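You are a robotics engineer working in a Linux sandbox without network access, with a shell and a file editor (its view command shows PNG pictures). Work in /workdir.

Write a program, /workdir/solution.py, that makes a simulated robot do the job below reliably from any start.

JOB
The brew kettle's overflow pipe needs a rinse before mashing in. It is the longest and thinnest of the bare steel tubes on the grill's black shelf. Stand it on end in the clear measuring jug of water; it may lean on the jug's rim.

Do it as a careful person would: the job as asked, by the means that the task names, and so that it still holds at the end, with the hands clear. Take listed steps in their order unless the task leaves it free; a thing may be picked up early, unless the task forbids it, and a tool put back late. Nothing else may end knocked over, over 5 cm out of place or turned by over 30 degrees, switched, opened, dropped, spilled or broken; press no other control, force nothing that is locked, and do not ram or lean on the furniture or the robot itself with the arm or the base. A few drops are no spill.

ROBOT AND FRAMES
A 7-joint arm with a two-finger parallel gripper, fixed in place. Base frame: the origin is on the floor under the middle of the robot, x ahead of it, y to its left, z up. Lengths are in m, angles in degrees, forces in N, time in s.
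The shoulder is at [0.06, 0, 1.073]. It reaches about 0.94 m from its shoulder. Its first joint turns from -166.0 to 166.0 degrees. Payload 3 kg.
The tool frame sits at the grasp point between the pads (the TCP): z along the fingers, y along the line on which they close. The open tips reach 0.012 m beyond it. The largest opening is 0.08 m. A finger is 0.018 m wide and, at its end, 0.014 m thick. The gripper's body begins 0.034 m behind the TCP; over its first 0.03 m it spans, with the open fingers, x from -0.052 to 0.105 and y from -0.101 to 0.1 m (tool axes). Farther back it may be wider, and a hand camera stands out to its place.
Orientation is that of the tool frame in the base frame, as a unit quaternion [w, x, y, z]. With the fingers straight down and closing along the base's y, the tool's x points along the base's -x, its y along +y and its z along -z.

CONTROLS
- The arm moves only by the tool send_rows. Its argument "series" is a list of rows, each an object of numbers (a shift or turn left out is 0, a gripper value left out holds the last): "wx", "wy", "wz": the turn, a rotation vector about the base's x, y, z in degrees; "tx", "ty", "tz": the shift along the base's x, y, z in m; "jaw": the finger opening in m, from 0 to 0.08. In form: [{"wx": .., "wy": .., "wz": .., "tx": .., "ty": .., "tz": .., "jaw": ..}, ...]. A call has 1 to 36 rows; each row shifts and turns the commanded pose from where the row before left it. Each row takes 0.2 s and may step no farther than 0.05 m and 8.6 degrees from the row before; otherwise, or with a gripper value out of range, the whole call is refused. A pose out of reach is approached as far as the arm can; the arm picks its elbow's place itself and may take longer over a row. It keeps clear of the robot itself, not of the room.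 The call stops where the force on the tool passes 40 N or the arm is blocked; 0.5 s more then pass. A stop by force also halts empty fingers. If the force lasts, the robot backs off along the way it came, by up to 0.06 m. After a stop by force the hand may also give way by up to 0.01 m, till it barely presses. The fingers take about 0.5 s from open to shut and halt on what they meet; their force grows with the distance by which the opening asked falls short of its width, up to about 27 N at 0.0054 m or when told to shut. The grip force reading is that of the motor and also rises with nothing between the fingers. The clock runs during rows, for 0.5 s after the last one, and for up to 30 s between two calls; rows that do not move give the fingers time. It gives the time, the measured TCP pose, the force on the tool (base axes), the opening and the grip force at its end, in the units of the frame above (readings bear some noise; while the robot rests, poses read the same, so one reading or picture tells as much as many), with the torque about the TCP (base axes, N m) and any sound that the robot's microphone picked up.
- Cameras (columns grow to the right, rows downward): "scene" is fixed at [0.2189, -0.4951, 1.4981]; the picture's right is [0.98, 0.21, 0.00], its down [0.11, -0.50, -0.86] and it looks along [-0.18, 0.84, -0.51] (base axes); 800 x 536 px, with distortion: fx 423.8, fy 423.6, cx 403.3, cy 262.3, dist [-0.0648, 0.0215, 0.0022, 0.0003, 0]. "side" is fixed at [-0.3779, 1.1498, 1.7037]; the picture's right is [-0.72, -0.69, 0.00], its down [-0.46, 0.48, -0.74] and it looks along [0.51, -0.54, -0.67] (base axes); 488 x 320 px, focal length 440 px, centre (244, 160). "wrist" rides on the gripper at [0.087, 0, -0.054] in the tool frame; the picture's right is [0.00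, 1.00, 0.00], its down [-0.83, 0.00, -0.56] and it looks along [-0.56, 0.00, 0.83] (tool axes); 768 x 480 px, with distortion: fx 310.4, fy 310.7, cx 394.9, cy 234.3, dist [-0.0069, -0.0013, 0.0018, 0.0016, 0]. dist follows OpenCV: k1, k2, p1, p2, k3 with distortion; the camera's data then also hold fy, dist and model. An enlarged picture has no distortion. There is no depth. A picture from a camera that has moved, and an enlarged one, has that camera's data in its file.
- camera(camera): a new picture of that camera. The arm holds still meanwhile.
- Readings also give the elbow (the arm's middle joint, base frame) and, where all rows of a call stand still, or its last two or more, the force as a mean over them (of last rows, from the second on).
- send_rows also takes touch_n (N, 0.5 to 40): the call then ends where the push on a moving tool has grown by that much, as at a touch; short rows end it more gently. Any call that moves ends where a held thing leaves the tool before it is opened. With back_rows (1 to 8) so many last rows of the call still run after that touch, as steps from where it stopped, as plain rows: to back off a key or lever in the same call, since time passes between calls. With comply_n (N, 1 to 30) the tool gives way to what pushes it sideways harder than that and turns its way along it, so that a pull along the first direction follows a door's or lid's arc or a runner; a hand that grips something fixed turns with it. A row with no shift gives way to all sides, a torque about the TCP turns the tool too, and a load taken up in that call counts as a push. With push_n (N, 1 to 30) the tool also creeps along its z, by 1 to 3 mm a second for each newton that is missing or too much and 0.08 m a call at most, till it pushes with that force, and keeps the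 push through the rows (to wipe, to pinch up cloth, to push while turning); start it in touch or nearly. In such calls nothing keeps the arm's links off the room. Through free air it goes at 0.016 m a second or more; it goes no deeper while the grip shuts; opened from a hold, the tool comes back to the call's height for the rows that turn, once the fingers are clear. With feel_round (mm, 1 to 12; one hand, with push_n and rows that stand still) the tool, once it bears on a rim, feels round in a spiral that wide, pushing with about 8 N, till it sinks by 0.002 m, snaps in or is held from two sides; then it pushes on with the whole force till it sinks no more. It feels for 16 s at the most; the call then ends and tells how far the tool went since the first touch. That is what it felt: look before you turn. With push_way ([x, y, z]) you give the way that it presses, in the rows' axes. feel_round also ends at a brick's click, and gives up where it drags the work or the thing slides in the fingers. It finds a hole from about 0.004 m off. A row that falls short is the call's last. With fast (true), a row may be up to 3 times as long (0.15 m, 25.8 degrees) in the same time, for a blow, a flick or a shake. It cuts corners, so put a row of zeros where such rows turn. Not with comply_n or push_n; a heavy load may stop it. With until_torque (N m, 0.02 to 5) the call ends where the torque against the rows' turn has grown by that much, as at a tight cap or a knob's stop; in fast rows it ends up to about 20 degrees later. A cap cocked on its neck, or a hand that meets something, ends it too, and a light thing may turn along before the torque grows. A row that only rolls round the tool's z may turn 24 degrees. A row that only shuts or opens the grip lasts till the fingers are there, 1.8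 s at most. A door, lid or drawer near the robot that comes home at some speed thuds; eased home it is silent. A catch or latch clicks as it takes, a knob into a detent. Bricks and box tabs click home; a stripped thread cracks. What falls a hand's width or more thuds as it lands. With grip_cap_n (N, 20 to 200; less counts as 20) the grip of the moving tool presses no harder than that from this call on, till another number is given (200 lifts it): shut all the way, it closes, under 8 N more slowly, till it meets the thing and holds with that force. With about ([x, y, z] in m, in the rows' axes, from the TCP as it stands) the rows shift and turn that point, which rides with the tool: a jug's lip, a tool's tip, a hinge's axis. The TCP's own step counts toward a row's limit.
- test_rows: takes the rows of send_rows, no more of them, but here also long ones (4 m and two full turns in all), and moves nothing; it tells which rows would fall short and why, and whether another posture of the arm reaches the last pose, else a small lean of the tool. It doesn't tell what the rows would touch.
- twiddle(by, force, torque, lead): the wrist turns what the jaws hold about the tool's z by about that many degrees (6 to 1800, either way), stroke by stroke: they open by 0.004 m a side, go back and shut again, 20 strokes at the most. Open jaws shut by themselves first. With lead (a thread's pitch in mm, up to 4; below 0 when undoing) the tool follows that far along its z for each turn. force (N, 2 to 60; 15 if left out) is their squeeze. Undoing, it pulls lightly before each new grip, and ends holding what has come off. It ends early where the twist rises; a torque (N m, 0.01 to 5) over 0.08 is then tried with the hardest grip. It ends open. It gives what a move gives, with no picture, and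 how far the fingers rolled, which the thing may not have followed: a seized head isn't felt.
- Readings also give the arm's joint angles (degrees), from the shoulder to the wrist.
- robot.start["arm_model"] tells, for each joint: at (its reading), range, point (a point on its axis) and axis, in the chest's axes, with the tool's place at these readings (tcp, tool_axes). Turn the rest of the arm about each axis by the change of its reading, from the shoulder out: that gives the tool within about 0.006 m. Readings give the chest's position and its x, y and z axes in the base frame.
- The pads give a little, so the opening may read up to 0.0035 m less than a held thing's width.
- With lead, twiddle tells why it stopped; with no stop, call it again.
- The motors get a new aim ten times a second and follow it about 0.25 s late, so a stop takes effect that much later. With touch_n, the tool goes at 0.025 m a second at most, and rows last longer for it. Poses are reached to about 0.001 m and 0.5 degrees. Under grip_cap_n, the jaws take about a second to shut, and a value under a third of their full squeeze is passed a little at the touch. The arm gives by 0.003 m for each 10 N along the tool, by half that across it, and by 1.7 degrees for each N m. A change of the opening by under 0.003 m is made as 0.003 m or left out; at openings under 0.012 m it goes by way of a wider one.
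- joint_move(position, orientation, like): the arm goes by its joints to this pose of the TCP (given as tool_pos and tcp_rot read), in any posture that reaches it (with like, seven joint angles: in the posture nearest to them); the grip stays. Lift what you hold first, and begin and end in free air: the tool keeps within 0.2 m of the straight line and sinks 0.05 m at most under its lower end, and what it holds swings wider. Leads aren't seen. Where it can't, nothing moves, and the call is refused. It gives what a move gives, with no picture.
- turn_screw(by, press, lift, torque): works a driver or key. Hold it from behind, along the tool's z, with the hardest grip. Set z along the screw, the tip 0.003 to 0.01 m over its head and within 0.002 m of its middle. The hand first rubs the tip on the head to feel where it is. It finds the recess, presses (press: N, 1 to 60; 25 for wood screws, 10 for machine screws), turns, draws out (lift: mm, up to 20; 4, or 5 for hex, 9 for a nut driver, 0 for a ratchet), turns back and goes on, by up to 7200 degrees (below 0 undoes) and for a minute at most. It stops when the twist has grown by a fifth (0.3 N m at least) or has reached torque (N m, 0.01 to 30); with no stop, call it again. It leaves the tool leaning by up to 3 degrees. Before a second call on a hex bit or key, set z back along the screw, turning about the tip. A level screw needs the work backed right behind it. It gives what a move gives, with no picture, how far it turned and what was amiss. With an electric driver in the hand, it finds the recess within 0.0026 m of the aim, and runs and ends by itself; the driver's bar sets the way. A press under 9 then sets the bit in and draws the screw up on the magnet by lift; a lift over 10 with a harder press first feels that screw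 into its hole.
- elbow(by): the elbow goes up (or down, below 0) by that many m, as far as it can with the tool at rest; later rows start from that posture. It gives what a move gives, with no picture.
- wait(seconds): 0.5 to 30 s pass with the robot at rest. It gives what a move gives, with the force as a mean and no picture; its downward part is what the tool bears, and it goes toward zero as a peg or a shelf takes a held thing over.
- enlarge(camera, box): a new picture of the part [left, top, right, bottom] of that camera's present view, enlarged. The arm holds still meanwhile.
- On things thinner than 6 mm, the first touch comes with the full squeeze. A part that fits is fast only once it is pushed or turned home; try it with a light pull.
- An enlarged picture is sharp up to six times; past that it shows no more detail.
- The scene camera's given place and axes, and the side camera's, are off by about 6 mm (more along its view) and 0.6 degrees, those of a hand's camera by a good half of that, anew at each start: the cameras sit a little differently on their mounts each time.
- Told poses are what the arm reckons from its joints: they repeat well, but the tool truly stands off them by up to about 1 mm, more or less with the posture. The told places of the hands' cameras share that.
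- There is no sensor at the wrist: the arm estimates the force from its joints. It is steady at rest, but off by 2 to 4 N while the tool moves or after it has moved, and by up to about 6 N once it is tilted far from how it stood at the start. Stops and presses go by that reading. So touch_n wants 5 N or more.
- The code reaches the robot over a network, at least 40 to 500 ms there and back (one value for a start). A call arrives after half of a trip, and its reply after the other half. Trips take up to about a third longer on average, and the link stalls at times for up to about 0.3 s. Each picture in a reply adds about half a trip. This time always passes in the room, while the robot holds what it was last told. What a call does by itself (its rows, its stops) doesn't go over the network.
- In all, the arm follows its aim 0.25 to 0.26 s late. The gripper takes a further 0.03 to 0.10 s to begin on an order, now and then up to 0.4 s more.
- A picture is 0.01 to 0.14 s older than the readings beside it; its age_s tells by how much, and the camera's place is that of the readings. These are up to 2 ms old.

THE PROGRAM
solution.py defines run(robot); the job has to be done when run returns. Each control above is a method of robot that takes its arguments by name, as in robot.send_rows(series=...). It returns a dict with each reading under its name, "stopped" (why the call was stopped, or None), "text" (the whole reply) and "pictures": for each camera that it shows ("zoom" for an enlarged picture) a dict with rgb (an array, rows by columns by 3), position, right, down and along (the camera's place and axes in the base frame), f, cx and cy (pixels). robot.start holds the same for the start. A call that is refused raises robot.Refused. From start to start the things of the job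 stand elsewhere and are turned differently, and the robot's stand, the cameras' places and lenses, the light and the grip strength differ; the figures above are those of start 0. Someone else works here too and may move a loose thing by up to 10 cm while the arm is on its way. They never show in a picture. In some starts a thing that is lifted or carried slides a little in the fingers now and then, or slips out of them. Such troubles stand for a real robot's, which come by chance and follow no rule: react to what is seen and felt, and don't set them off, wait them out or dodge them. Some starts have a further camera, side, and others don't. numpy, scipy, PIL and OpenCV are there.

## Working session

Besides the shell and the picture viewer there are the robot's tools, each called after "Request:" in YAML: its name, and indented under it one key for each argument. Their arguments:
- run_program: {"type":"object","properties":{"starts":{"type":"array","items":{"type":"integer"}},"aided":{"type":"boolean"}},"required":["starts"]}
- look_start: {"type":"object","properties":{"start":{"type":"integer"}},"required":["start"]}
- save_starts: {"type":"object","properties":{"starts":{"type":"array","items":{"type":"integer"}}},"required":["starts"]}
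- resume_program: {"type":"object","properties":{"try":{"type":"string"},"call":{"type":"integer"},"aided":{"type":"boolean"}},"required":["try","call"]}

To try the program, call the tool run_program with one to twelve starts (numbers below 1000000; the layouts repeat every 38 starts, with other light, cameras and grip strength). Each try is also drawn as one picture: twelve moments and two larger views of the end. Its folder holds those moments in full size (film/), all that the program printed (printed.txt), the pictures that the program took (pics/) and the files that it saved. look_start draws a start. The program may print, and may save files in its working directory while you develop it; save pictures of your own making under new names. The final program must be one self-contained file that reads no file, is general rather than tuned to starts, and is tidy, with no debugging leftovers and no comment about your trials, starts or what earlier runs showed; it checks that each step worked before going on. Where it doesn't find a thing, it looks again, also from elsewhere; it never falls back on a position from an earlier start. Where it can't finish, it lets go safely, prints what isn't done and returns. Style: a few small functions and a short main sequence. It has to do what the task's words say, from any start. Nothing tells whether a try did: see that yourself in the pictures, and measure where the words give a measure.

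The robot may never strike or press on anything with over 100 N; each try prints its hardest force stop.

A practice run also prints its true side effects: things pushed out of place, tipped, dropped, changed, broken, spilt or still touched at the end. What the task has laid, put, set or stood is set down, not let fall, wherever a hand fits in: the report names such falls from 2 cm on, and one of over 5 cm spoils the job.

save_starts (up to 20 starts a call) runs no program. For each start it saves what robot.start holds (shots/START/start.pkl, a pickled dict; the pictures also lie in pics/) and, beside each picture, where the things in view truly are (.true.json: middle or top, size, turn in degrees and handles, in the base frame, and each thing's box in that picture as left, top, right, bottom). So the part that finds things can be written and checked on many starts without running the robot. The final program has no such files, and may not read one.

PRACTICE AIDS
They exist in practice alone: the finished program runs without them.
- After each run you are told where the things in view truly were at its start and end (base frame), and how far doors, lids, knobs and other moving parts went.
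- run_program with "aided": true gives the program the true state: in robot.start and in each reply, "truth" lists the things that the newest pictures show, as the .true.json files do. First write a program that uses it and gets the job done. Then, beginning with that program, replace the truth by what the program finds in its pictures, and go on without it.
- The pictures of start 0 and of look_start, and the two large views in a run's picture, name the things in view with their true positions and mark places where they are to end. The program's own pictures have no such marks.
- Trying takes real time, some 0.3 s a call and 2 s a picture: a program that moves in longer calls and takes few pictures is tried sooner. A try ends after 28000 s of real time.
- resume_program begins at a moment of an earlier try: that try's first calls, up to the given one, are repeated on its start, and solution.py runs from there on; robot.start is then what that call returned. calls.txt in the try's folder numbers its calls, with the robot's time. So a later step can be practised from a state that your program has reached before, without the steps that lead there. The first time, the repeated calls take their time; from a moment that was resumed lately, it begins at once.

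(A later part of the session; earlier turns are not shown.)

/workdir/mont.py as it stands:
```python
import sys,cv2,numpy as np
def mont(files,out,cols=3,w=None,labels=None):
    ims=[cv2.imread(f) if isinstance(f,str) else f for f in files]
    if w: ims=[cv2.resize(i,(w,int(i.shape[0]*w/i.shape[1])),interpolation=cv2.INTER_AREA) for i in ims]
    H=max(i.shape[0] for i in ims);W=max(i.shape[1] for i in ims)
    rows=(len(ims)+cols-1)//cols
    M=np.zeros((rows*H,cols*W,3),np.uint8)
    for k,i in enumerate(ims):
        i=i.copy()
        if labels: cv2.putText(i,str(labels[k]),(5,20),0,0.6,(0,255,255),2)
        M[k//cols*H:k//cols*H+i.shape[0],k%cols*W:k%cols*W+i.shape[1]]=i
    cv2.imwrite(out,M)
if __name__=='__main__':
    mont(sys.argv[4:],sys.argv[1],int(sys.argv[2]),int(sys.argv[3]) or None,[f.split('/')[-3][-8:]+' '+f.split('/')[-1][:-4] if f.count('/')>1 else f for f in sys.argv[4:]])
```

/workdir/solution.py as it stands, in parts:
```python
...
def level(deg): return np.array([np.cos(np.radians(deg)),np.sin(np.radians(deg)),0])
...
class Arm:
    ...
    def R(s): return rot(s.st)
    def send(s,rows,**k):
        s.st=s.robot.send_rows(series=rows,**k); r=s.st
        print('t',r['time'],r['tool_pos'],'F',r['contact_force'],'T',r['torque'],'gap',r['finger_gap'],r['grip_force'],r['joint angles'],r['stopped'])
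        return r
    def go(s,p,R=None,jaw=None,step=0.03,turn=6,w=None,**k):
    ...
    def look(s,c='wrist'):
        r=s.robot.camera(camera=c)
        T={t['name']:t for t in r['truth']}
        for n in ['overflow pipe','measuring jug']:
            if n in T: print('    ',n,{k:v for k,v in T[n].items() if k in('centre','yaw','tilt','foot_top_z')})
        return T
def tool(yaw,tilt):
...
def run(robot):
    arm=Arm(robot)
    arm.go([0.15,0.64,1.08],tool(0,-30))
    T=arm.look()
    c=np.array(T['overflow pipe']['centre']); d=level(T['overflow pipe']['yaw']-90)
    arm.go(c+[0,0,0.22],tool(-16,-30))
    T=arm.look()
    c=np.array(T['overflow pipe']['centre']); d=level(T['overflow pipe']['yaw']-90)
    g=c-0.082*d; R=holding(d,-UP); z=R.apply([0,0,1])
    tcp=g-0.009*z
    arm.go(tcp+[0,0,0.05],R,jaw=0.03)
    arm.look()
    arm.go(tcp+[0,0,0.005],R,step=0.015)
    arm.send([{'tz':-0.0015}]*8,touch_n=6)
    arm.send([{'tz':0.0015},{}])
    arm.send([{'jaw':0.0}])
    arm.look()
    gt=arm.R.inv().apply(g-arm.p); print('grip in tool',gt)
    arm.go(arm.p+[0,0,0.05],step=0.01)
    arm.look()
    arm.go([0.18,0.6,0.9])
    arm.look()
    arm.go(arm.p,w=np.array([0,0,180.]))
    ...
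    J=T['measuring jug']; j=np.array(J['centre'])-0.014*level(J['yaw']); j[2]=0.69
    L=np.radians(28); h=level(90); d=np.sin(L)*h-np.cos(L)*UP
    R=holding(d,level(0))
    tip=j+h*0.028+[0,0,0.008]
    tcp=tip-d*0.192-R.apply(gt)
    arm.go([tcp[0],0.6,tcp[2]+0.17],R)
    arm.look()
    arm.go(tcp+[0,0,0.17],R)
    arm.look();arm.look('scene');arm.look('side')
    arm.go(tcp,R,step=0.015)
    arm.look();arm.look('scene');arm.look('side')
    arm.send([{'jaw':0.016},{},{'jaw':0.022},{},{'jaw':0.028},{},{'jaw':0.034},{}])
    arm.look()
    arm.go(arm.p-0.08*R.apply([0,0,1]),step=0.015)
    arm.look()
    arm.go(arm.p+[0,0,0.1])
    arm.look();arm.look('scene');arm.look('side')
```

Request:
run_program:
  starts: [4]
  aided: true

```text
start 4: the program ran to its end; ended at 41 s after 35 calls; force stops 0; side effects: none; picture: runs/004_start4/film.png
truly, at the start (base frame, m): overflow pipe middle [0.154, 0.588, 0.696], turned 74.0 degrees; measuring jug middle [0.296, 0.735, 0.762], turned 175.0 degrees; spray bottle trigger middle [0.343, 0.331, 0.915], turned to -0.0 degrees (shut 0.0, open 20.0); spray bottle middle [0.338, 0.295, 0.825], turned -98.0 degrees
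truly, at the end (base frame, m): overflow pipe middle [0.315, 0.714, 0.789], turned -59.0 degrees; measuring jug middle [0.296, 0.735, 0.762], turned 175.0 degrees; overflow inlet middle [0.133, 0.615, 0.703], turned -108.0 degrees; pipe collar middle [0.093, 0.662, 0.699], turned -112.0 degrees; pipe nut middle [0.082, 0.702, 0.694], turned -90.0 degrees; bagged spring middle [0.158, 0.498, 0.701], turned -173.0 degrees; paper wad middle [0.261, 0.852, 0.715], turned -70.0 degrees; spray bottle trigger middle [0.343, 0.331, 0.915], turned to -0.0 degrees (shut 0.0, open 20.0); mash plate middle [0.169, 0.444, 0.696], turned -90.0 degrees; brew sheet middle [0.139, 0.951, 0.69], its own corners [[-0.007, 1.049, 0.683], [0.008, 0.834, 0.684], [0.286, 0.853, 0.69], [0.27, 1.068, 0.69]], 100% lying open; spray bottle middle [0.338, 0.295, 0.825], turned -98.0 degrees
truly, parts that move: spray bottle trigger turns from 0 (shut) to 20 (open) degrees: -0 at the start, -0 to -0 on the way, -0 at the end; tablet button slides from 0 (shut) to 1 (open) mm: -0 at the start, -0 to -0 on the way, -0 at the end; rear lid clip turns from 0 (shut) to 148 (open) degrees: -0 at the start, -0 to -0 on the way, -0 at the end
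e {'centre': [0.317, 0.709, 0.963], 'yaw': -75.0, 'tilt': 152, 'foot_top_z': [0.862, 1.065]}
     measuring jug {'centre': [0.296, 0.735, 0.762], 'yaw': 175.0, 'tilt': 0, 'foot_top_z': [0.69, 0.835]}
t 33.3 [0.3013, 0.6702, 0.8699] F [-3.5, 1.5, -3.0] T [-0.03, -0.03, -0.25] gap 0.011 35.6 [91.3, 47.4, -9.4, 94.0, -86.8, 66.6, -11.8] None
     overflow pipe {'centre': [0.317, 0.709, 0.794], 'yaw': -75.0, 'tilt': 152, 'foot_top_z': [0.693, 0.896]}
     measuring jug {'centre': [0.296, 0.735, 0.762], 'yaw': 175.0, 'tilt': 0, 'foot_top_z': [0.69, 0.835]}
     overflow pipe {'centre': [0.317, 0.709, 0.794], 'yaw': -75.0, 'tilt': 152, 'foot_top_z': [0.693, 0.896]}
     measuring jug {'centre': [0.296, 0.735, 0.762], 'yaw': 175.0, 'tilt': 0, 'foot_top_z': [0.69, 0.835]}
     overflow pipe {'centre': [0.317, 0.709, 0.794], 'yaw': -75.0, 'tilt': 152, 'foot_top_z': [0.693, 0.896]}
     measuring jug {'centre': [0.296, 0.735, 0.762], 'yaw': 175.0, 'tilt': 0, 'foot_top_z': [0.69, 0.835]}
t 36.7 [0.3013, 0.6702, 0.8701] F [-2.2, 2.2, -1.8] T [-0.14, 0.08, -0.37] gap 0.0342 0.2 [91.3, 47.3, -9.4, 94.0, -86.8, 66.6, -11.8] None
     overflow pipe {'centre': [0.315, 0.714, 0.789], 'yaw': -59.0, 'tilt': 147, 'foot_top_z': [0.692, 0.887]}
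     measuring jug {'centre': [0.296, 0.735, 0.762], 'yaw': 175.0, 'tilt': 0, 'foot_top_z': [0.69, 0.835]}
t 38.9 [0.2237, 0.6603, 0.8877] F [-1.8, 2.8, -3.3] T [-0.03, -0.02, -0.33] gap 0.0342 0.1 [97.7, 43.2, -7.8, 98.3, -82.2, 72.3, -11.7] None
     overflow pipe {'centre': [0.315, 0.714, 0.789], 'yaw': -59.0, 'tilt': 147, 'foot_top_z': [0.692, 0.887]}
     measuring jug {'centre': [0.296, 0.735, 0.762], 'yaw': 175.0, 'tilt': 0, 'foot_top_z': [0.69, 0.835]}
t 40.6 [0.2242, 0.6608, 0.9883] F [-4.3, 4.3, -3.8] T [-0.08, -0.17, -0.52] gap 0.0342 0.1 [97.5, 32.1, -7.3, 101.7, -81.5, 73.9, -19.6] None
     overflow pipe {'centre': [0.315, 0.714, 0.789], 'yaw': -59.0, 'tilt': 147, 'foot_top_z': [0.692, 0.887]}
     measuring jug {'centre': [0.296, 0.735, 0.762], 'yaw': 175.0, 'tilt': 0, 'foot_top_z': [0.69, 0.835]}
     overflow pipe {'centre': [0.315, 0.714, 0.789], 'yaw': -59.0, 'tilt': 147, 'foot_top_z': [0.692, 0.887]}
     measuring jug {'centre': [0.296, 0.735, 0.762], 'yaw': 175.0, 'tilt': 0, 'foot_top_z': [0.69, 0.835]}
     overflow pipe {'centre': [0.315, 0.714, 0.789], 'yaw': -59.0, 'tilt': 147, 'foot_top_z': [0.692, 0.887]}
     measuring jug {'centre': [0.296, 0.735, 0.762], 'yaw': 175.0, 'tilt': 0, 'foot_top_z': [0.69, 0.835]}
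```

```bash
cd /workdir; grep -v 'measuring jug' runs/004_start4/printed.txt | uniq; ls runs/004_start4/pics/*.png | xargs -n1 basename | tr '\n' ' '; python3 mont.py pics/m1.png 3 600 $(ls runs/004_start4/pics/*wrist.png | grep -v 000_)
```

```text
t 2.4 [0.15, 0.6401, 1.0801] F [0.1, 0.5, 0.1] T [-0.06, -0.15, 0.14] gap 0.08 0.0 [66.7, 22.0, 8.6, 89.1, 26.3, 78.7, 67.4] None
     overflow pipe {'centre': [0.154, 0.588, 0.696], 'yaw': 74.0, 'tilt': 90, 'foot_top_z': [0.69, 0.702]}
t 4.5 [0.1539, 0.5878, 0.9155] F [0.2, 1.9, -1.4] T [-0.1, 0.08, 0.2] gap 0.08 0.1 [68.4, 21.1, 6.4, 116.0, 37.4, 49.6, 64.3] None
     overflow pipe {'centre': [0.154, 0.588, 0.696], 'yaw': 74.0, 'tilt': 90, 'foot_top_z': [0.69, 0.702]}
t 7.1 [0.0734, 0.6112, 0.7557] F [2.1, 2.6, -1.3] T [-0.2, 0.33, -0.09] gap 0.0296 0.1 [111.2, 44.2, -20.5, 107.6, -0.1, 35.4, 111.3] None
     overflow pipe {'centre': [0.154, 0.588, 0.696], 'yaw': 74.0, 'tilt': 90, 'foot_top_z': [0.69, 0.702]}
t 8.8 [0.0737, 0.611, 0.7093] F [-1.3, 2.1, -1.5] T [-0.21, -0.03, 0.14] gap 0.0296 0.1 [114.5, 51.9, -23.5, 104.4, 8.8, 33.0, 106.8] None
t 10.6 [0.0727, 0.6111, 0.7043] F [0.8, 2.8, 0.9] T [-0.2, 0.22, -0.14] gap 0.0296 0.0 [116.5, 53.3, -25.4, 103.8, 12.5, 33.1, 104.7] stopped in row 6: the force on the tool changed by as much as was asked; the commanded pose now lies on the row's line, as far along as the tool got
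t 11.6 [0.0725, 0.6112, 0.7054] F [-0.3, 3.0, 0.0] T [-0.32, 0.06, -0.13] gap 0.0296 0.1 [116.5, 53.2, -25.4, 103.9, 12.5, 33.2, 104.7] None
t 12.6 [0.0725, 0.6111, 0.7052] F [-0.4, 2.9, -0.1] T [-0.32, 0.03, -0.13] gap 0.0114 36.0 [116.6, 53.2, -25.4, 103.9, 12.5, 33.2, 104.8] None
     overflow pipe {'centre': [0.154, 0.588, 0.696], 'yaw': 74.0, 'tilt': 90, 'foot_top_z': [0.69, 0.702]}
grip in tool [-0.00025561  0.0003029   0.00958616]
t 14.7 [0.0728, 0.6107, 0.7556] F [-0.3, 1.6, -2.3] T [-0.26, 0.0, -0.21] gap 0.0114 35.5 [118.4, 46.6, -27.7, 107.1, 10.6, 36.6, 104.8] None
     overflow pipe {'centre': [0.154, 0.587, 0.746], 'yaw': 74.0, 'tilt': 90, 'foot_top_z': [0.74, 0.752]}
t 17.0 [0.1808, 0.6007, 0.8997] F [-0.3, 3.1, -2.8] T [-0.29, -0.02, -0.02] gap 0.0114 35.3 [115.0, 29.6, -35.6, 111.6, 3.0, 46.1, 96.8] None
     overflow pipe {'centre': [0.262, 0.577, 0.89], 'yaw': 74.0, 'tilt': 90, 'foot_top_z': [0.884, 0.896]}
t 24.0 [0.1805, 0.6004, 0.8997] F [-0.8, 2.5, -2.2] T [-0.33, -0.01, 0.23] gap 0.011 35.9 [58.5, 24.6, 18.2, 114.0, 10.9, 42.4, -96.3] None
     overflow pipe {'centre': [0.099, 0.624, 0.886], 'yaw': -106.0, 'tilt': 92, 'foot_top_z': [0.874, 0.897]}
t 28.1 [0.2997, 0.601, 1.0413] F [-2.7, 3.4, -6.1] T [-0.19, -0.16, -0.45] gap 0.011 36.1 [94.2, 18.8, -12.2, 114.5, -87.0, 67.7, -20.1] None
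     overflow pipe {'centre': [0.316, 0.64, 0.966], 'yaw': -75.0, 'tilt': 152, 'foot_top_z': [0.865, 1.067]}
t 29.7 [0.301, 0.6701, 1.0392] F [-1.1, 0.6, -4.2] T [0.02, -0.23, -0.21] gap 0.011 36.3 [92.6, 29.4, -10.7, 99.2, -83.8, 67.7, -25.4] None
     overflow pipe {'centre': [0.317, 0.709, 0.963], 'yaw': -75.0, 'tilt': 152, 'foot_top_z': [0.862, 1.065]}
t 33.3 [0.3013, 0.6702, 0.8699] F [-3.5, 1.5, -3.0] T [-0.03, -0.03, -0.25] gap 0.011 35.6 [91.3, 47.4, -9.4, 94.0, -86.8, 66.6, -11.8] None
     overflow pipe {'centre': [0.317, 0.709, 0.794], 'yaw': -75.0, 'tilt': 152, 'foot_top_z': [0.693, 0.896]}
t 36.7 [0.3013, 0.6702, 0.8701] F [-2.2, 2.2, -1.8] T [-0.14, 0.08, -0.37] gap 0.0342 0.2 [91.3, 47.3, -9.4, 94.0, -86.8, 66.6, -11.8] None
     overflow pipe {'centre': [0.315, 0.714, 0.789], 'yaw': -59.0, 'tilt': 147, 'foot_top_z': [0.692, 0.887]}
t 38.9 [0.2237, 0.6603, 0.8877] F [-1.8, 2.8, -3.3] T [-0.03, -0.02, -0.33] gap 0.0342 0.1 [97.7, 43.2, -7.8, 98.3, -82.2, 72.3, -11.7] None
     overflow pipe {'centre': [0.315, 0.714, 0.789], 'yaw': -59.0, 'tilt': 147, 'foot_top_z': [0.692, 0.887]}
t 40.6 [0.2242, 0.6608, 0.9883] F [-4.3, 4.3, -3.8] T [-0.08, -0.17, -0.52] gap 0.0342 0.1 [97.5, 32.1, -7.3, 101.7, -81.5, 73.9, -19.6] None
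     overflow pipe {'centre': [0.315, 0.714, 0.789], 'yaw': -59.0, 'tilt': 147, 'foot_top_z': [0.692, 0.887]}
000_scene.png 000_side.png 000_wrist.png 002_wrist.png 004_wrist.png 007_wrist.png 013_wrist.png 015_wrist.png 017_wrist.png 020_wrist.png 022_wrist.png 025_wrist.png 026_scene.png 027_side.png 029_wrist.png 030_scene.png 031_side.png 033_wrist.png 036_wrist.png 038_wrist.png 039_scene.png 040_side.png 
```

View /workdir/pics/m1.png

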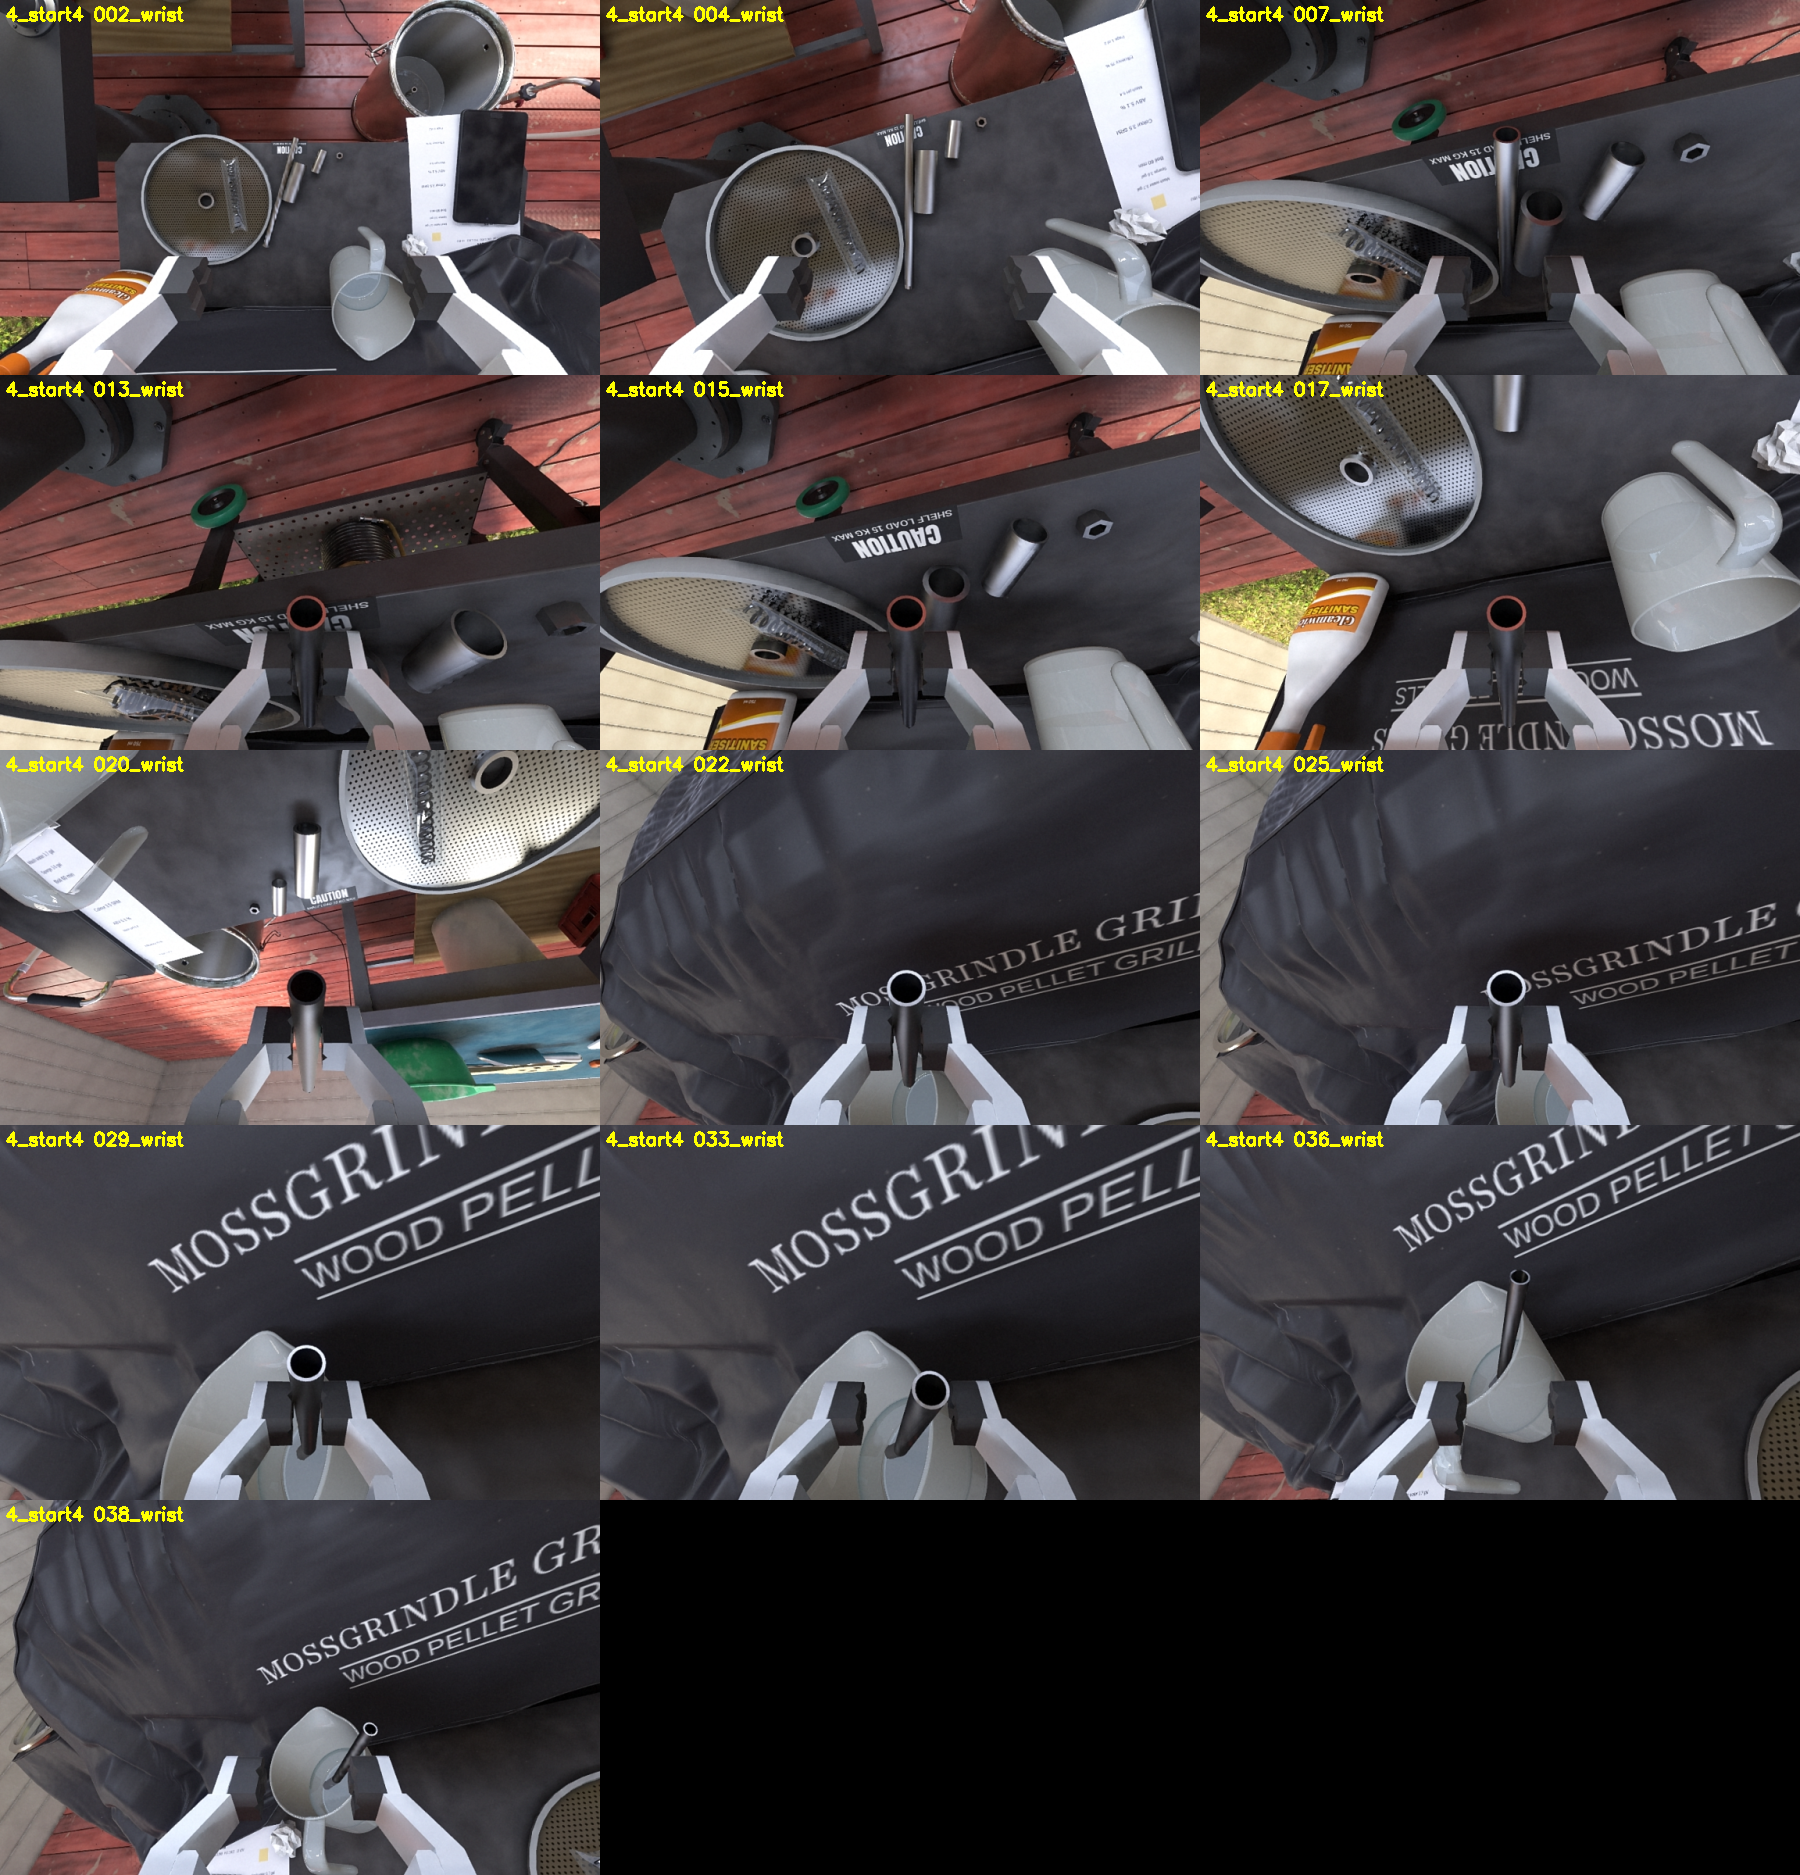

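View /workdir/runs/004_start4/film.png

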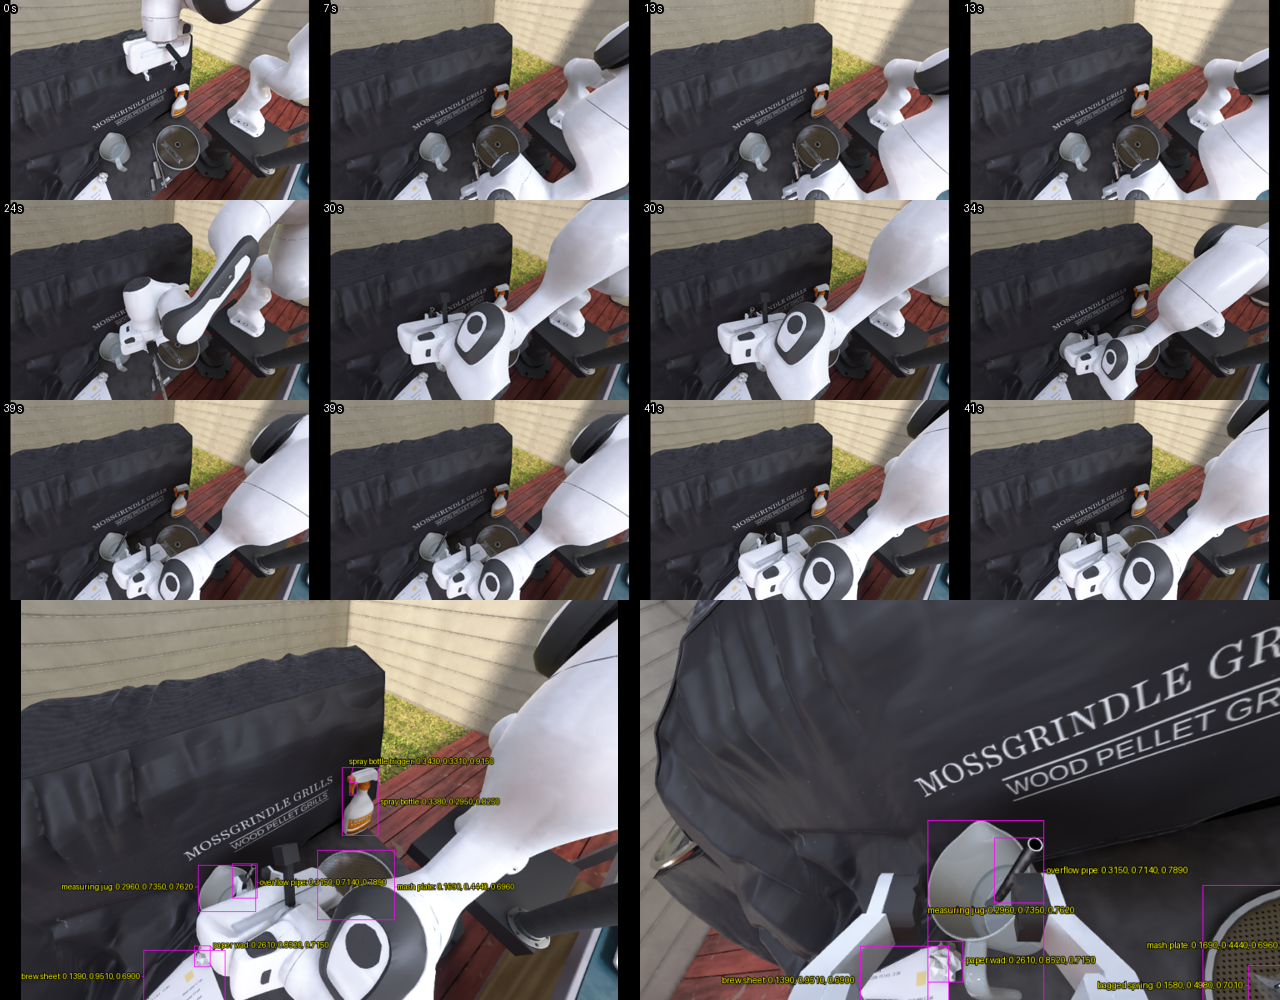

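```bash
cd /workdir; python3 - <<'E'
s=open('solution.py').read()
s=s.replace("""        print('t',r['time'],r['tool_pos'],'F',r['contact_force'],'T',r['torque'],'gap',r['finger_gap'],r['grip_force'],r['joint angles'],r['stopped'])
""","""        T={t['name']:t for t in r.get('truth',[])}
        P=T.get('overflow pipe');J=T.get('measuring jug')
        print('t',r['time'],r['tool_pos'],'gap',r['finger_gap'],r['grip_force'],P and (P['centre'],P['yaw'],P['tilt'],np.round(s.R.inv().apply(P['centre']-s.p)*1000).tolist()),J and (J['centre'],J['yaw']),(r['stopped'] or '')[:60], r['text'].split('chest axes')[1].split('\\n')[1:])
""")
s=s.replace("""        for n in ['overflow pipe','measuring jug']:
            if n in T: print('    ',n,{k:v for k,v in T[n].items() if k in('centre','yaw','tilt','foot_top_z')})
""","")
s=s.replace(";arm.look('scene');arm.look('side')","")
s=s.replace("arm.send([{'tz':0.0015},{}])","arm.send([{'tz':0.0007},{}])")
s=s.replace("    T=arm.look()\n    J=T['measuring jug']","    T.update(arm.look())\n    J=T['measuring jug']").replace("    T=arm.look()\n    c=np.array(T['overflow pipe']['centre']); d=level(T['overflow pipe']['yaw']-90)\n    g=","    T.update(arm.look())\n    c=np.array(T['overflow pipe']['centre']); d=level(T['overflow pipe']['yaw']-90)\n    g=")
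open('solution.py','w').write(s)
E
```

```text
(no output)
```

Request:
run_program:
  starts: [0,1,2,3,5,6,7,8,9,10,11,12]
  aided: true

```text
start 0: the program ran to its end; ended at 50 s after 29 calls; force stops 0; side effects: none; picture: runs/005_start0/film.png
truly, at the start (base frame, m): overflow pipe middle [0.154, 0.588, 0.696], turned 74.0 degrees; measuring jug middle [0.27, 0.738, 0.762], turned -7.0 degrees; spray bottle trigger middle [0.343, 0.331, 0.915], turned to -0.0 degrees (shut 0.0, open 20.0); spray bottle middle [0.338, 0.295, 0.825], turned -98.0 degrees
truly, at the end (base frame, m): overflow pipe middle [0.254, 0.722, 0.789], turned -52.0 degrees; measuring jug middle [0.27, 0.738, 0.762], turned -7.0 degrees; overflow inlet middle [0.133, 0.615, 0.703], turned -108.0 degrees; pipe collar middle [0.093, 0.662, 0.699], turned -112.0 degrees; bagged spring middle [0.158, 0.498, 0.701], turned -173.0 degrees; paper wad middle [0.261, 0.852, 0.715], turned -70.0 degrees; mash plate middle [0.169, 0.444, 0.696], turned -90.0 degrees; spray bottle trigger middle [0.343, 0.331, 0.915], turned to -0.0 degrees (shut 0.0, open 20.0); brew sheet middle [0.139, 0.951, 0.69], its own corners [[-0.007, 1.049, 0.683], [0.008, 0.834, 0.684], [0.286, 0.853, 0.69], [0.27, 1.068, 0.69]], 100% lying open; tablet middle [0.106, 0.995, 0.695], turned -92.0 degrees
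truly, parts that move: spray bottle trigger turns from 0 (shut) to 20 (open) degrees: -0 at the start, -0 to -0 on the way, -0 at the end; tablet button slides from 0 (shut) to 1 (open) mm: -0 at the start, -0 to -0 on the way, -0 at the end; rear lid clip turns from 0 (shut) to 148 (open) degrees: -0 at the start, -0 to -0 on the way, -0 at the end
t 3.7 [0.1497, 0.6395, 1.0798] gap 0.0801 0.0 ([0.154, 0.588, 0.696], 74.0, 90, [-195.0, -53.0, 331.0]) ([0.27, 0.738, 0.762], -7.0)  []
t 6.5 [0.1543, 0.5878, 0.9159] gap 0.0801 0.1 ([0.154, 0.588, 0.696], 74.0, 90, [-111.0, 0.0, 190.0]) ([0.27, 0.738, 0.762], -7.0)  []
t 9.7 [0.0727, 0.6112, 0.7543] gap 0.0302 0.1 ([0.154, 0.588, 0.696], 74.0, 90, [-66.0, 1.0, 78.0]) ([0.27, 0.738, 0.762], -7.0)  []
t 11.8 [0.0729, 0.6112, 0.7094] gap 0.0302 0.1 ([0.154, 0.588, 0.696], 74.0, 90, [-78.0, 0.0, 35.0]) ([0.27, 0.738, 0.762], -7.0)  []
t 13.9 [0.0729, 0.6108, 0.7043] gap 0.0302 0.0 ([0.154, 0.588, 0.696], 74.0, 90, [-79.0, 0.0, 30.0]) ([0.27, 0.738, 0.762], -7.0) stopped in row 6: the force on the tool changed by as much a ["stopped in row 6: the force on the tool changed by as much as was asked; the commanded pose now lies on the row's line, as far along as the tool got"]
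t 15.1 [0.0731, 0.6108, 0.7043] gap 0.0302 0.0 ([0.154, 0.588, 0.696], 74.0, 90, [-79.0, 0.0, 30.0]) ([0.27, 0.738, 0.762], -7.0)  []
t 16.4 [0.0731, 0.611, 0.7051] gap 0.0114 26.9 ([0.154, 0.588, 0.696], 74.0, 90, [-79.0, -0.0, 31.0]) ([0.27, 0.738, 0.762], -7.0)  []
grip in tool [0.00035228 0.00017896 0.00933403]
t 19.2 [0.0732, 0.6112, 0.7543] gap 0.0114 27.0 ([0.154, 0.588, 0.745], 74.0, 90, [-79.0, -0.0, 31.0]) ([0.27, 0.738, 0.762], -7.0)  []
t 22.1 [0.1804, 0.6003, 0.9006] gap 0.0114 27.5 ([0.261, 0.577, 0.891], 74.0, 90, [-79.0, -1.0, 31.0]) ([0.27, 0.738, 0.762], -7.0)  []
t 29.7 [0.1805, 0.6003, 0.9004] gap 0.0114 27.2 ([0.101, 0.623, 0.89], -106.0, 90, [-77.0, 0.0, 31.0]) ([0.27, 0.738, 0.762], -7.0)  []
t 34.5 [0.2471, 0.6003, 1.0398] gap 0.0114 26.5 ([0.258, 0.639, 0.966], -90.0, 152, [-78.0, 0.0, 32.0]) ([0.27, 0.738, 0.762], -7.0)  []
t 36.6 [0.2474, 0.6764, 1.0388] gap 0.0114 26.7 ([0.258, 0.715, 0.965], -90.0, 152, [-78.0, 1.0, 32.0]) ([0.27, 0.738, 0.762], -7.0)  []
t 40.6 [0.2478, 0.6764, 0.8701] gap 0.0114 26.9 ([0.258, 0.715, 0.796], -90.0, 152, [-78.0, 1.0, 32.0]) ([0.27, 0.738, 0.762], -7.0)  []
t 43.8 [0.2478, 0.6764, 0.8702] gap 0.0335 0.1 ([0.254, 0.722, 0.789], -52.0, 146, [-88.0, -2.0, 30.0]) ([0.27, 0.738, 0.762], -7.0)  []
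t 46.6 [0.1702, 0.667, 0.888] gap 0.0335 0.0 ([0.254, 0.722, 0.789], -52.0, 146, [-87.0, -2.0, 110.0]) ([0.27, 0.738, 0.762], -7.0)  []
t 48.9 [0.1703, 0.6666, 0.9879] gap 0.0335 0.1 ([0.254, 0.722, 0.789], -52.0, 146, [-173.0, 44.0, 134.0]) ([0.27, 0.738, 0.762], -7.0)  []

start 1: the program ran to its end; ended at 35 s after 29 calls; force stops 0; side effects: none; picture: runs/005_start1/film.png
truly, at the start (base frame, m): overflow pipe middle [0.104, 0.638, 0.696], turned 74.0 degrees; measuring jug middle [0.233, 0.788, 0.762], turned 0.0 degrees
truly, at the end (base frame, m): overflow pipe middle [0.104, 0.638, 0.696], turned 74.0 degrees; measuring jug middle [0.233, 0.788, 0.762], turned 0.0 degrees
truly, parts that move: spray bottle trigger turns from 0 (shut) to 20 (open) degrees: -0 at the start, -0 to -0 on the way, -0 at the end
t 2.3 [-0.0937, 0.3958, 1.0894] gap 0.08 0.1 ([0.104, 0.638, 0.696], 74.0, 90, [-228.0, 244.0, 376.0]) ([0.233, 0.788, 0.762], 0.0)  []
t 3.5 [-0.0938, 0.3956, 1.0895] gap 0.08 0.0 ([0.104, 0.638, 0.696], 74.0, 90, [-227.0, 244.0, 376.0]) ([0.233, 0.788, 0.762], 0.0)  []
t 6.7 [-0.025, 0.5497, 0.8948] gap 0.0305 0.2 ([0.104, 0.638, 0.696], 74.0, 90, [-89.0, 110.0, 210.0]) ([0.233, 0.788, 0.762], 0.0)  []
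t 7.8 [-0.0251, 0.5496, 0.8951] gap 0.0305 0.2 ([0.104, 0.638, 0.696], 74.0, 90, [-88.0, 110.0, 210.0]) ([0.233, 0.788, 0.762], 0.0)  []
t 10.1 [-0.0251, 0.5497, 0.883] gap 0.0305 0.0 ([0.104, 0.638, 0.696], 74.0, 90, [-90.0, 110.0, 198.0]) ([0.233, 0.788, 0.762], 0.0)  []
t 11.2 [-0.0251, 0.5497, 0.8831] gap 0.0305 0.0 ([0.104, 0.638, 0.696], 74.0, 90, [-90.0, 110.0, 198.0]) ([0.233, 0.788, 0.762], 0.0)  []
t 12.2 [-0.0249, 0.5495, 0.8836] gap 0.0 23.0 ([0.104, 0.638, 0.696], 74.0, 90, [-90.0, 110.0, 199.0]) ([0.233, 0.788, 0.762], 0.0)  []
grip in tool [-0.00882641  0.11962143  0.18883311]
t 14.6 [-0.0251, 0.5492, 0.9334] gap 0.0 23.0 ([0.104, 0.638, 0.696], 74.0, 90, [-84.0, 111.0, 248.0]) ([0.233, 0.788, 0.762], 0.0)  []
t 15.7 [-0.0252, 0.5492, 0.9333] gap 0.0 23.6 ([0.104, 0.638, 0.696], 74.0, 90, [-84.0, 111.0, 248.0]) ([0.233, 0.788, 0.762], 0.0)  []
t 22.1 [-0.0254, 0.5497, 0.9334] gap 0.0 23.5 ([0.104, 0.638, 0.696], 74.0, 90, [82.0, -144.0, 231.0]) ([0.233, 0.788, 0.762], 0.0)  []
t 26.0 [0.0388, 0.6001, 1.1448] gap 0.0 23.4 ([0.104, 0.638, 0.696], 74.0, 90, [-384.0, 175.0, 171.0]) ([0.233, 0.788, 0.762], 0.0)  []
t 27.2 [0.0394, 0.6033, 1.1448] gap 0.0 22.9 ([0.104, 0.638, 0.696], 74.0, 90, [-382.0, 178.0, 170.0]) ([0.233, 0.788, 0.762], 0.0)  []
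t 28.3 [0.0393, 0.6033, 1.1448] gap 0.0 23.1 ([0.104, 0.638, 0.696], 74.0, 90, [-382.0, 178.0, 170.0]) ([0.233, 0.788, 0.762], 0.0)  []
t 31.1 [0.0393, 0.6033, 1.1448] gap 0.034 0.1 ([0.104, 0.638, 0.696], 74.0, 90, [-382.0, 178.0, 170.0]) ([0.233, 0.788, 0.762], 0.0)  []
t 33.4 [-0.0381, 0.5937, 1.1628] gap 0.034 0.0 ([0.104, 0.638, 0.696], 74.0, 90, [-382.0, 178.0, 250.0]) ([0.233, 0.788, 0.762], 0.0)  []
t 35.1 [-0.0384, 0.5943, 1.2533] gap 0.034 0.0 ([0.104, 0.638, 0.696], 74.0, 90, [-459.0, 219.0, 272.0]) ([0.233, 0.788, 0.762], 0.0)  []

start 2: the program ran to its end; ended at 40 s after 29 calls; force stops 0; side effects: none; picture: runs/005_start2/film.png
truly, at the start (base frame, m): overflow pipe middle [0.154, 0.588, 0.696], turned 74.0 degrees; measuring jug middle [0.284, 0.736, 0.762], turned 3.0 degrees
truly, at the end (base frame, m): overflow pipe middle [0.273, 0.716, 0.789], turned -124.0 degrees; measuring jug middle [0.284, 0.736, 0.762], turned 3.0 degrees; overflow inlet middle [0.133, 0.616, 0.703], turned -107.0 degrees; pipe collar middle [0.094, 0.662, 0.699], turned -112.0 degrees; bagged spring middle [0.158, 0.498, 0.701], turned -173.0 degrees; paper wad middle [0.261, 0.852, 0.715], turned -70.0 degrees; mash plate middle [0.169, 0.444, 0.696], turned -90.0 degrees; spray bottle trigger middle [0.343, 0.331, 0.915], turned to -0.0 degrees (shut 0.0, open 20.0); brew sheet middle [0.139, 0.951, 0.69], its own corners [[-0.007, 1.049, 0.683], [0.008, 0.834, 0.684], [0.286, 0.853, 0.69], [0.27, 1.068, 0.69]], 100% lying open; spray bottle middle [0.338, 0.295, 0.825], turned -98.0 degrees
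truly, parts that move: spray bottle trigger turns from 0 (shut) to 20 (open) degrees: -0 at the start, -0 to -0 on the way, -0 at the end; tablet button slides from 0 (shut) to 1 (open) mm: -0 at the start, -0 to -0 on the way, -0 at the end; rear lid clip turns from 0 (shut) to 148 (open) degrees: -0 at the start, -0 to -0 on the way, -0 at the end; right lid clip turns from 0 (shut) to 148 (open) degrees: -0 at the start, -0 to -0 on the way, -0 at the end
t 2.6 [0.1499, 0.6393, 1.0789] gap 0.08 0.1 ([0.154, 0.588, 0.696], 74.0, 90, [-195.0, -50.0, 330.0]) ([0.284, 0.736, 0.762], 3.0)  []
t 4.7 [0.1533, 0.5876, 0.916] gap 0.08 0.1 ([0.154, 0.588, 0.696], 74.0, 90, [-110.0, -0.0, 191.0]) ([0.284, 0.736, 0.762], 3.0)  []
t 7.4 [0.0734, 0.6118, 0.7551] gap 0.0302 0.1 ([0.154, 0.588, 0.696], 74.0, 90, [-66.0, -0.0, 79.0]) ([0.284, 0.736, 0.762], 3.0)  []
t 9.1 [0.0733, 0.612, 0.7091] gap 0.0302 0.0 ([0.154, 0.588, 0.696], 74.0, 90, [-78.0, -1.0, 34.0]) ([0.284, 0.736, 0.762], 3.0)  []
t 11.0 [0.0726, 0.6118, 0.7042] gap 0.0302 0.1 ([0.154, 0.588, 0.696], 74.0, 90, [-80.0, -1.0, 30.0]) ([0.284, 0.736, 0.762], 3.0) stopped in row 6: the force on the tool changed by as much a ["stopped in row 6: the force on the tool changed by as much as was asked; the commanded pose now lies on the row's line, as far along as the tool got"]
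t 12.0 [0.0732, 0.6118, 0.7042] gap 0.0302 0.2 ([0.154, 0.588, 0.696], 74.0, 90, [-79.0, -1.0, 29.0]) ([0.284, 0.736, 0.762], 3.0)  []
t 12.9 [0.0734, 0.6118, 0.7047] gap 0.0114 37.0 ([0.155, 0.588, 0.696], 74.0, 90, [-80.0, -1.0, 30.0]) ([0.284, 0.736, 0.762], 3.0)  []
grip in tool [ 0.00025416 -0.00071609  0.00892767]
t 15.1 [0.0731, 0.6119, 0.7546] gap 0.0114 36.4 ([0.154, 0.589, 0.746], 74.0, 90, [-79.0, -0.0, 30.0]) ([0.284, 0.736, 0.762], 3.0)  []
t 17.4 [0.1807, 0.6001, 0.8997] gap 0.0114 37.3 ([0.262, 0.577, 0.891], 74.0, 90, [-79.0, -0.0, 30.0]) ([0.284, 0.736, 0.762], 3.0)  []
t 24.3 [0.1804, 0.5997, 0.9002] gap 0.0113 37.1 ([0.099, 0.623, 0.89], -106.0, 91, [-79.0, 0.0, 32.0]) ([0.284, 0.736, 0.762], 3.0)  []
t 28.4 [0.262, 0.6, 1.0392] gap 0.0113 37.1 ([0.272, 0.64, 0.965], -97.0, 152, [-79.0, -0.0, 32.0]) ([0.284, 0.736, 0.762], 3.0)  []
t 29.9 [0.2618, 0.6706, 1.0388] gap 0.0113 37.0 ([0.272, 0.71, 0.964], -97.0, 152, [-79.0, 0.0, 32.0]) ([0.284, 0.736, 0.762], 3.0)  []
t 33.2 [0.2612, 0.6724, 0.8693] gap 0.0113 37.0 ([0.272, 0.711, 0.795], -97.0, 152, [-78.0, 0.0, 32.0]) ([0.284, 0.736, 0.762], 3.0)  []
t 36.3 [0.2612, 0.6724, 0.8694] gap 0.0343 0.0 ([0.273, 0.716, 0.789], -124.0, 147, [-85.0, -2.0, 35.0]) ([0.284, 0.736, 0.762], 3.0)  []
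t 38.5 [0.1841, 0.6628, 0.8883] gap 0.0343 0.1 ([0.273, 0.716, 0.789], -124.0, 147, [-86.0, -2.0, 115.0]) ([0.284, 0.736, 0.762], 3.0)  []
t 40.2 [0.1844, 0.6625, 0.9878] gap 0.0343 0.1 ([0.273, 0.716, 0.789], -124.0, 147, [-172.0, 44.0, 137.0]) ([0.284, 0.736, 0.762], 3.0)  []

start 3: the program ran to its end; ended at 43 s after 29 calls; force stops 0; side effects: none; picture: runs/005_start3/film.png
truly, at the start (base frame, m): overflow pipe middle [0.154, 0.638, 0.696], turned 74.0 degrees; measuring jug middle [0.292, 0.785, 0.762], turned -4.0 degrees; spray bottle trigger middle [0.343, 0.381, 0.915], turned to -0.0 degrees (shut 0.0, open 20.0); spray bottle middle [0.338, 0.345, 0.825], turned -98.0 degrees; mash plate middle [0.169, 0.494, 0.696], turned -90.0 degrees; bagged spring middle [0.158, 0.548, 0.701], turned -173.0 degrees
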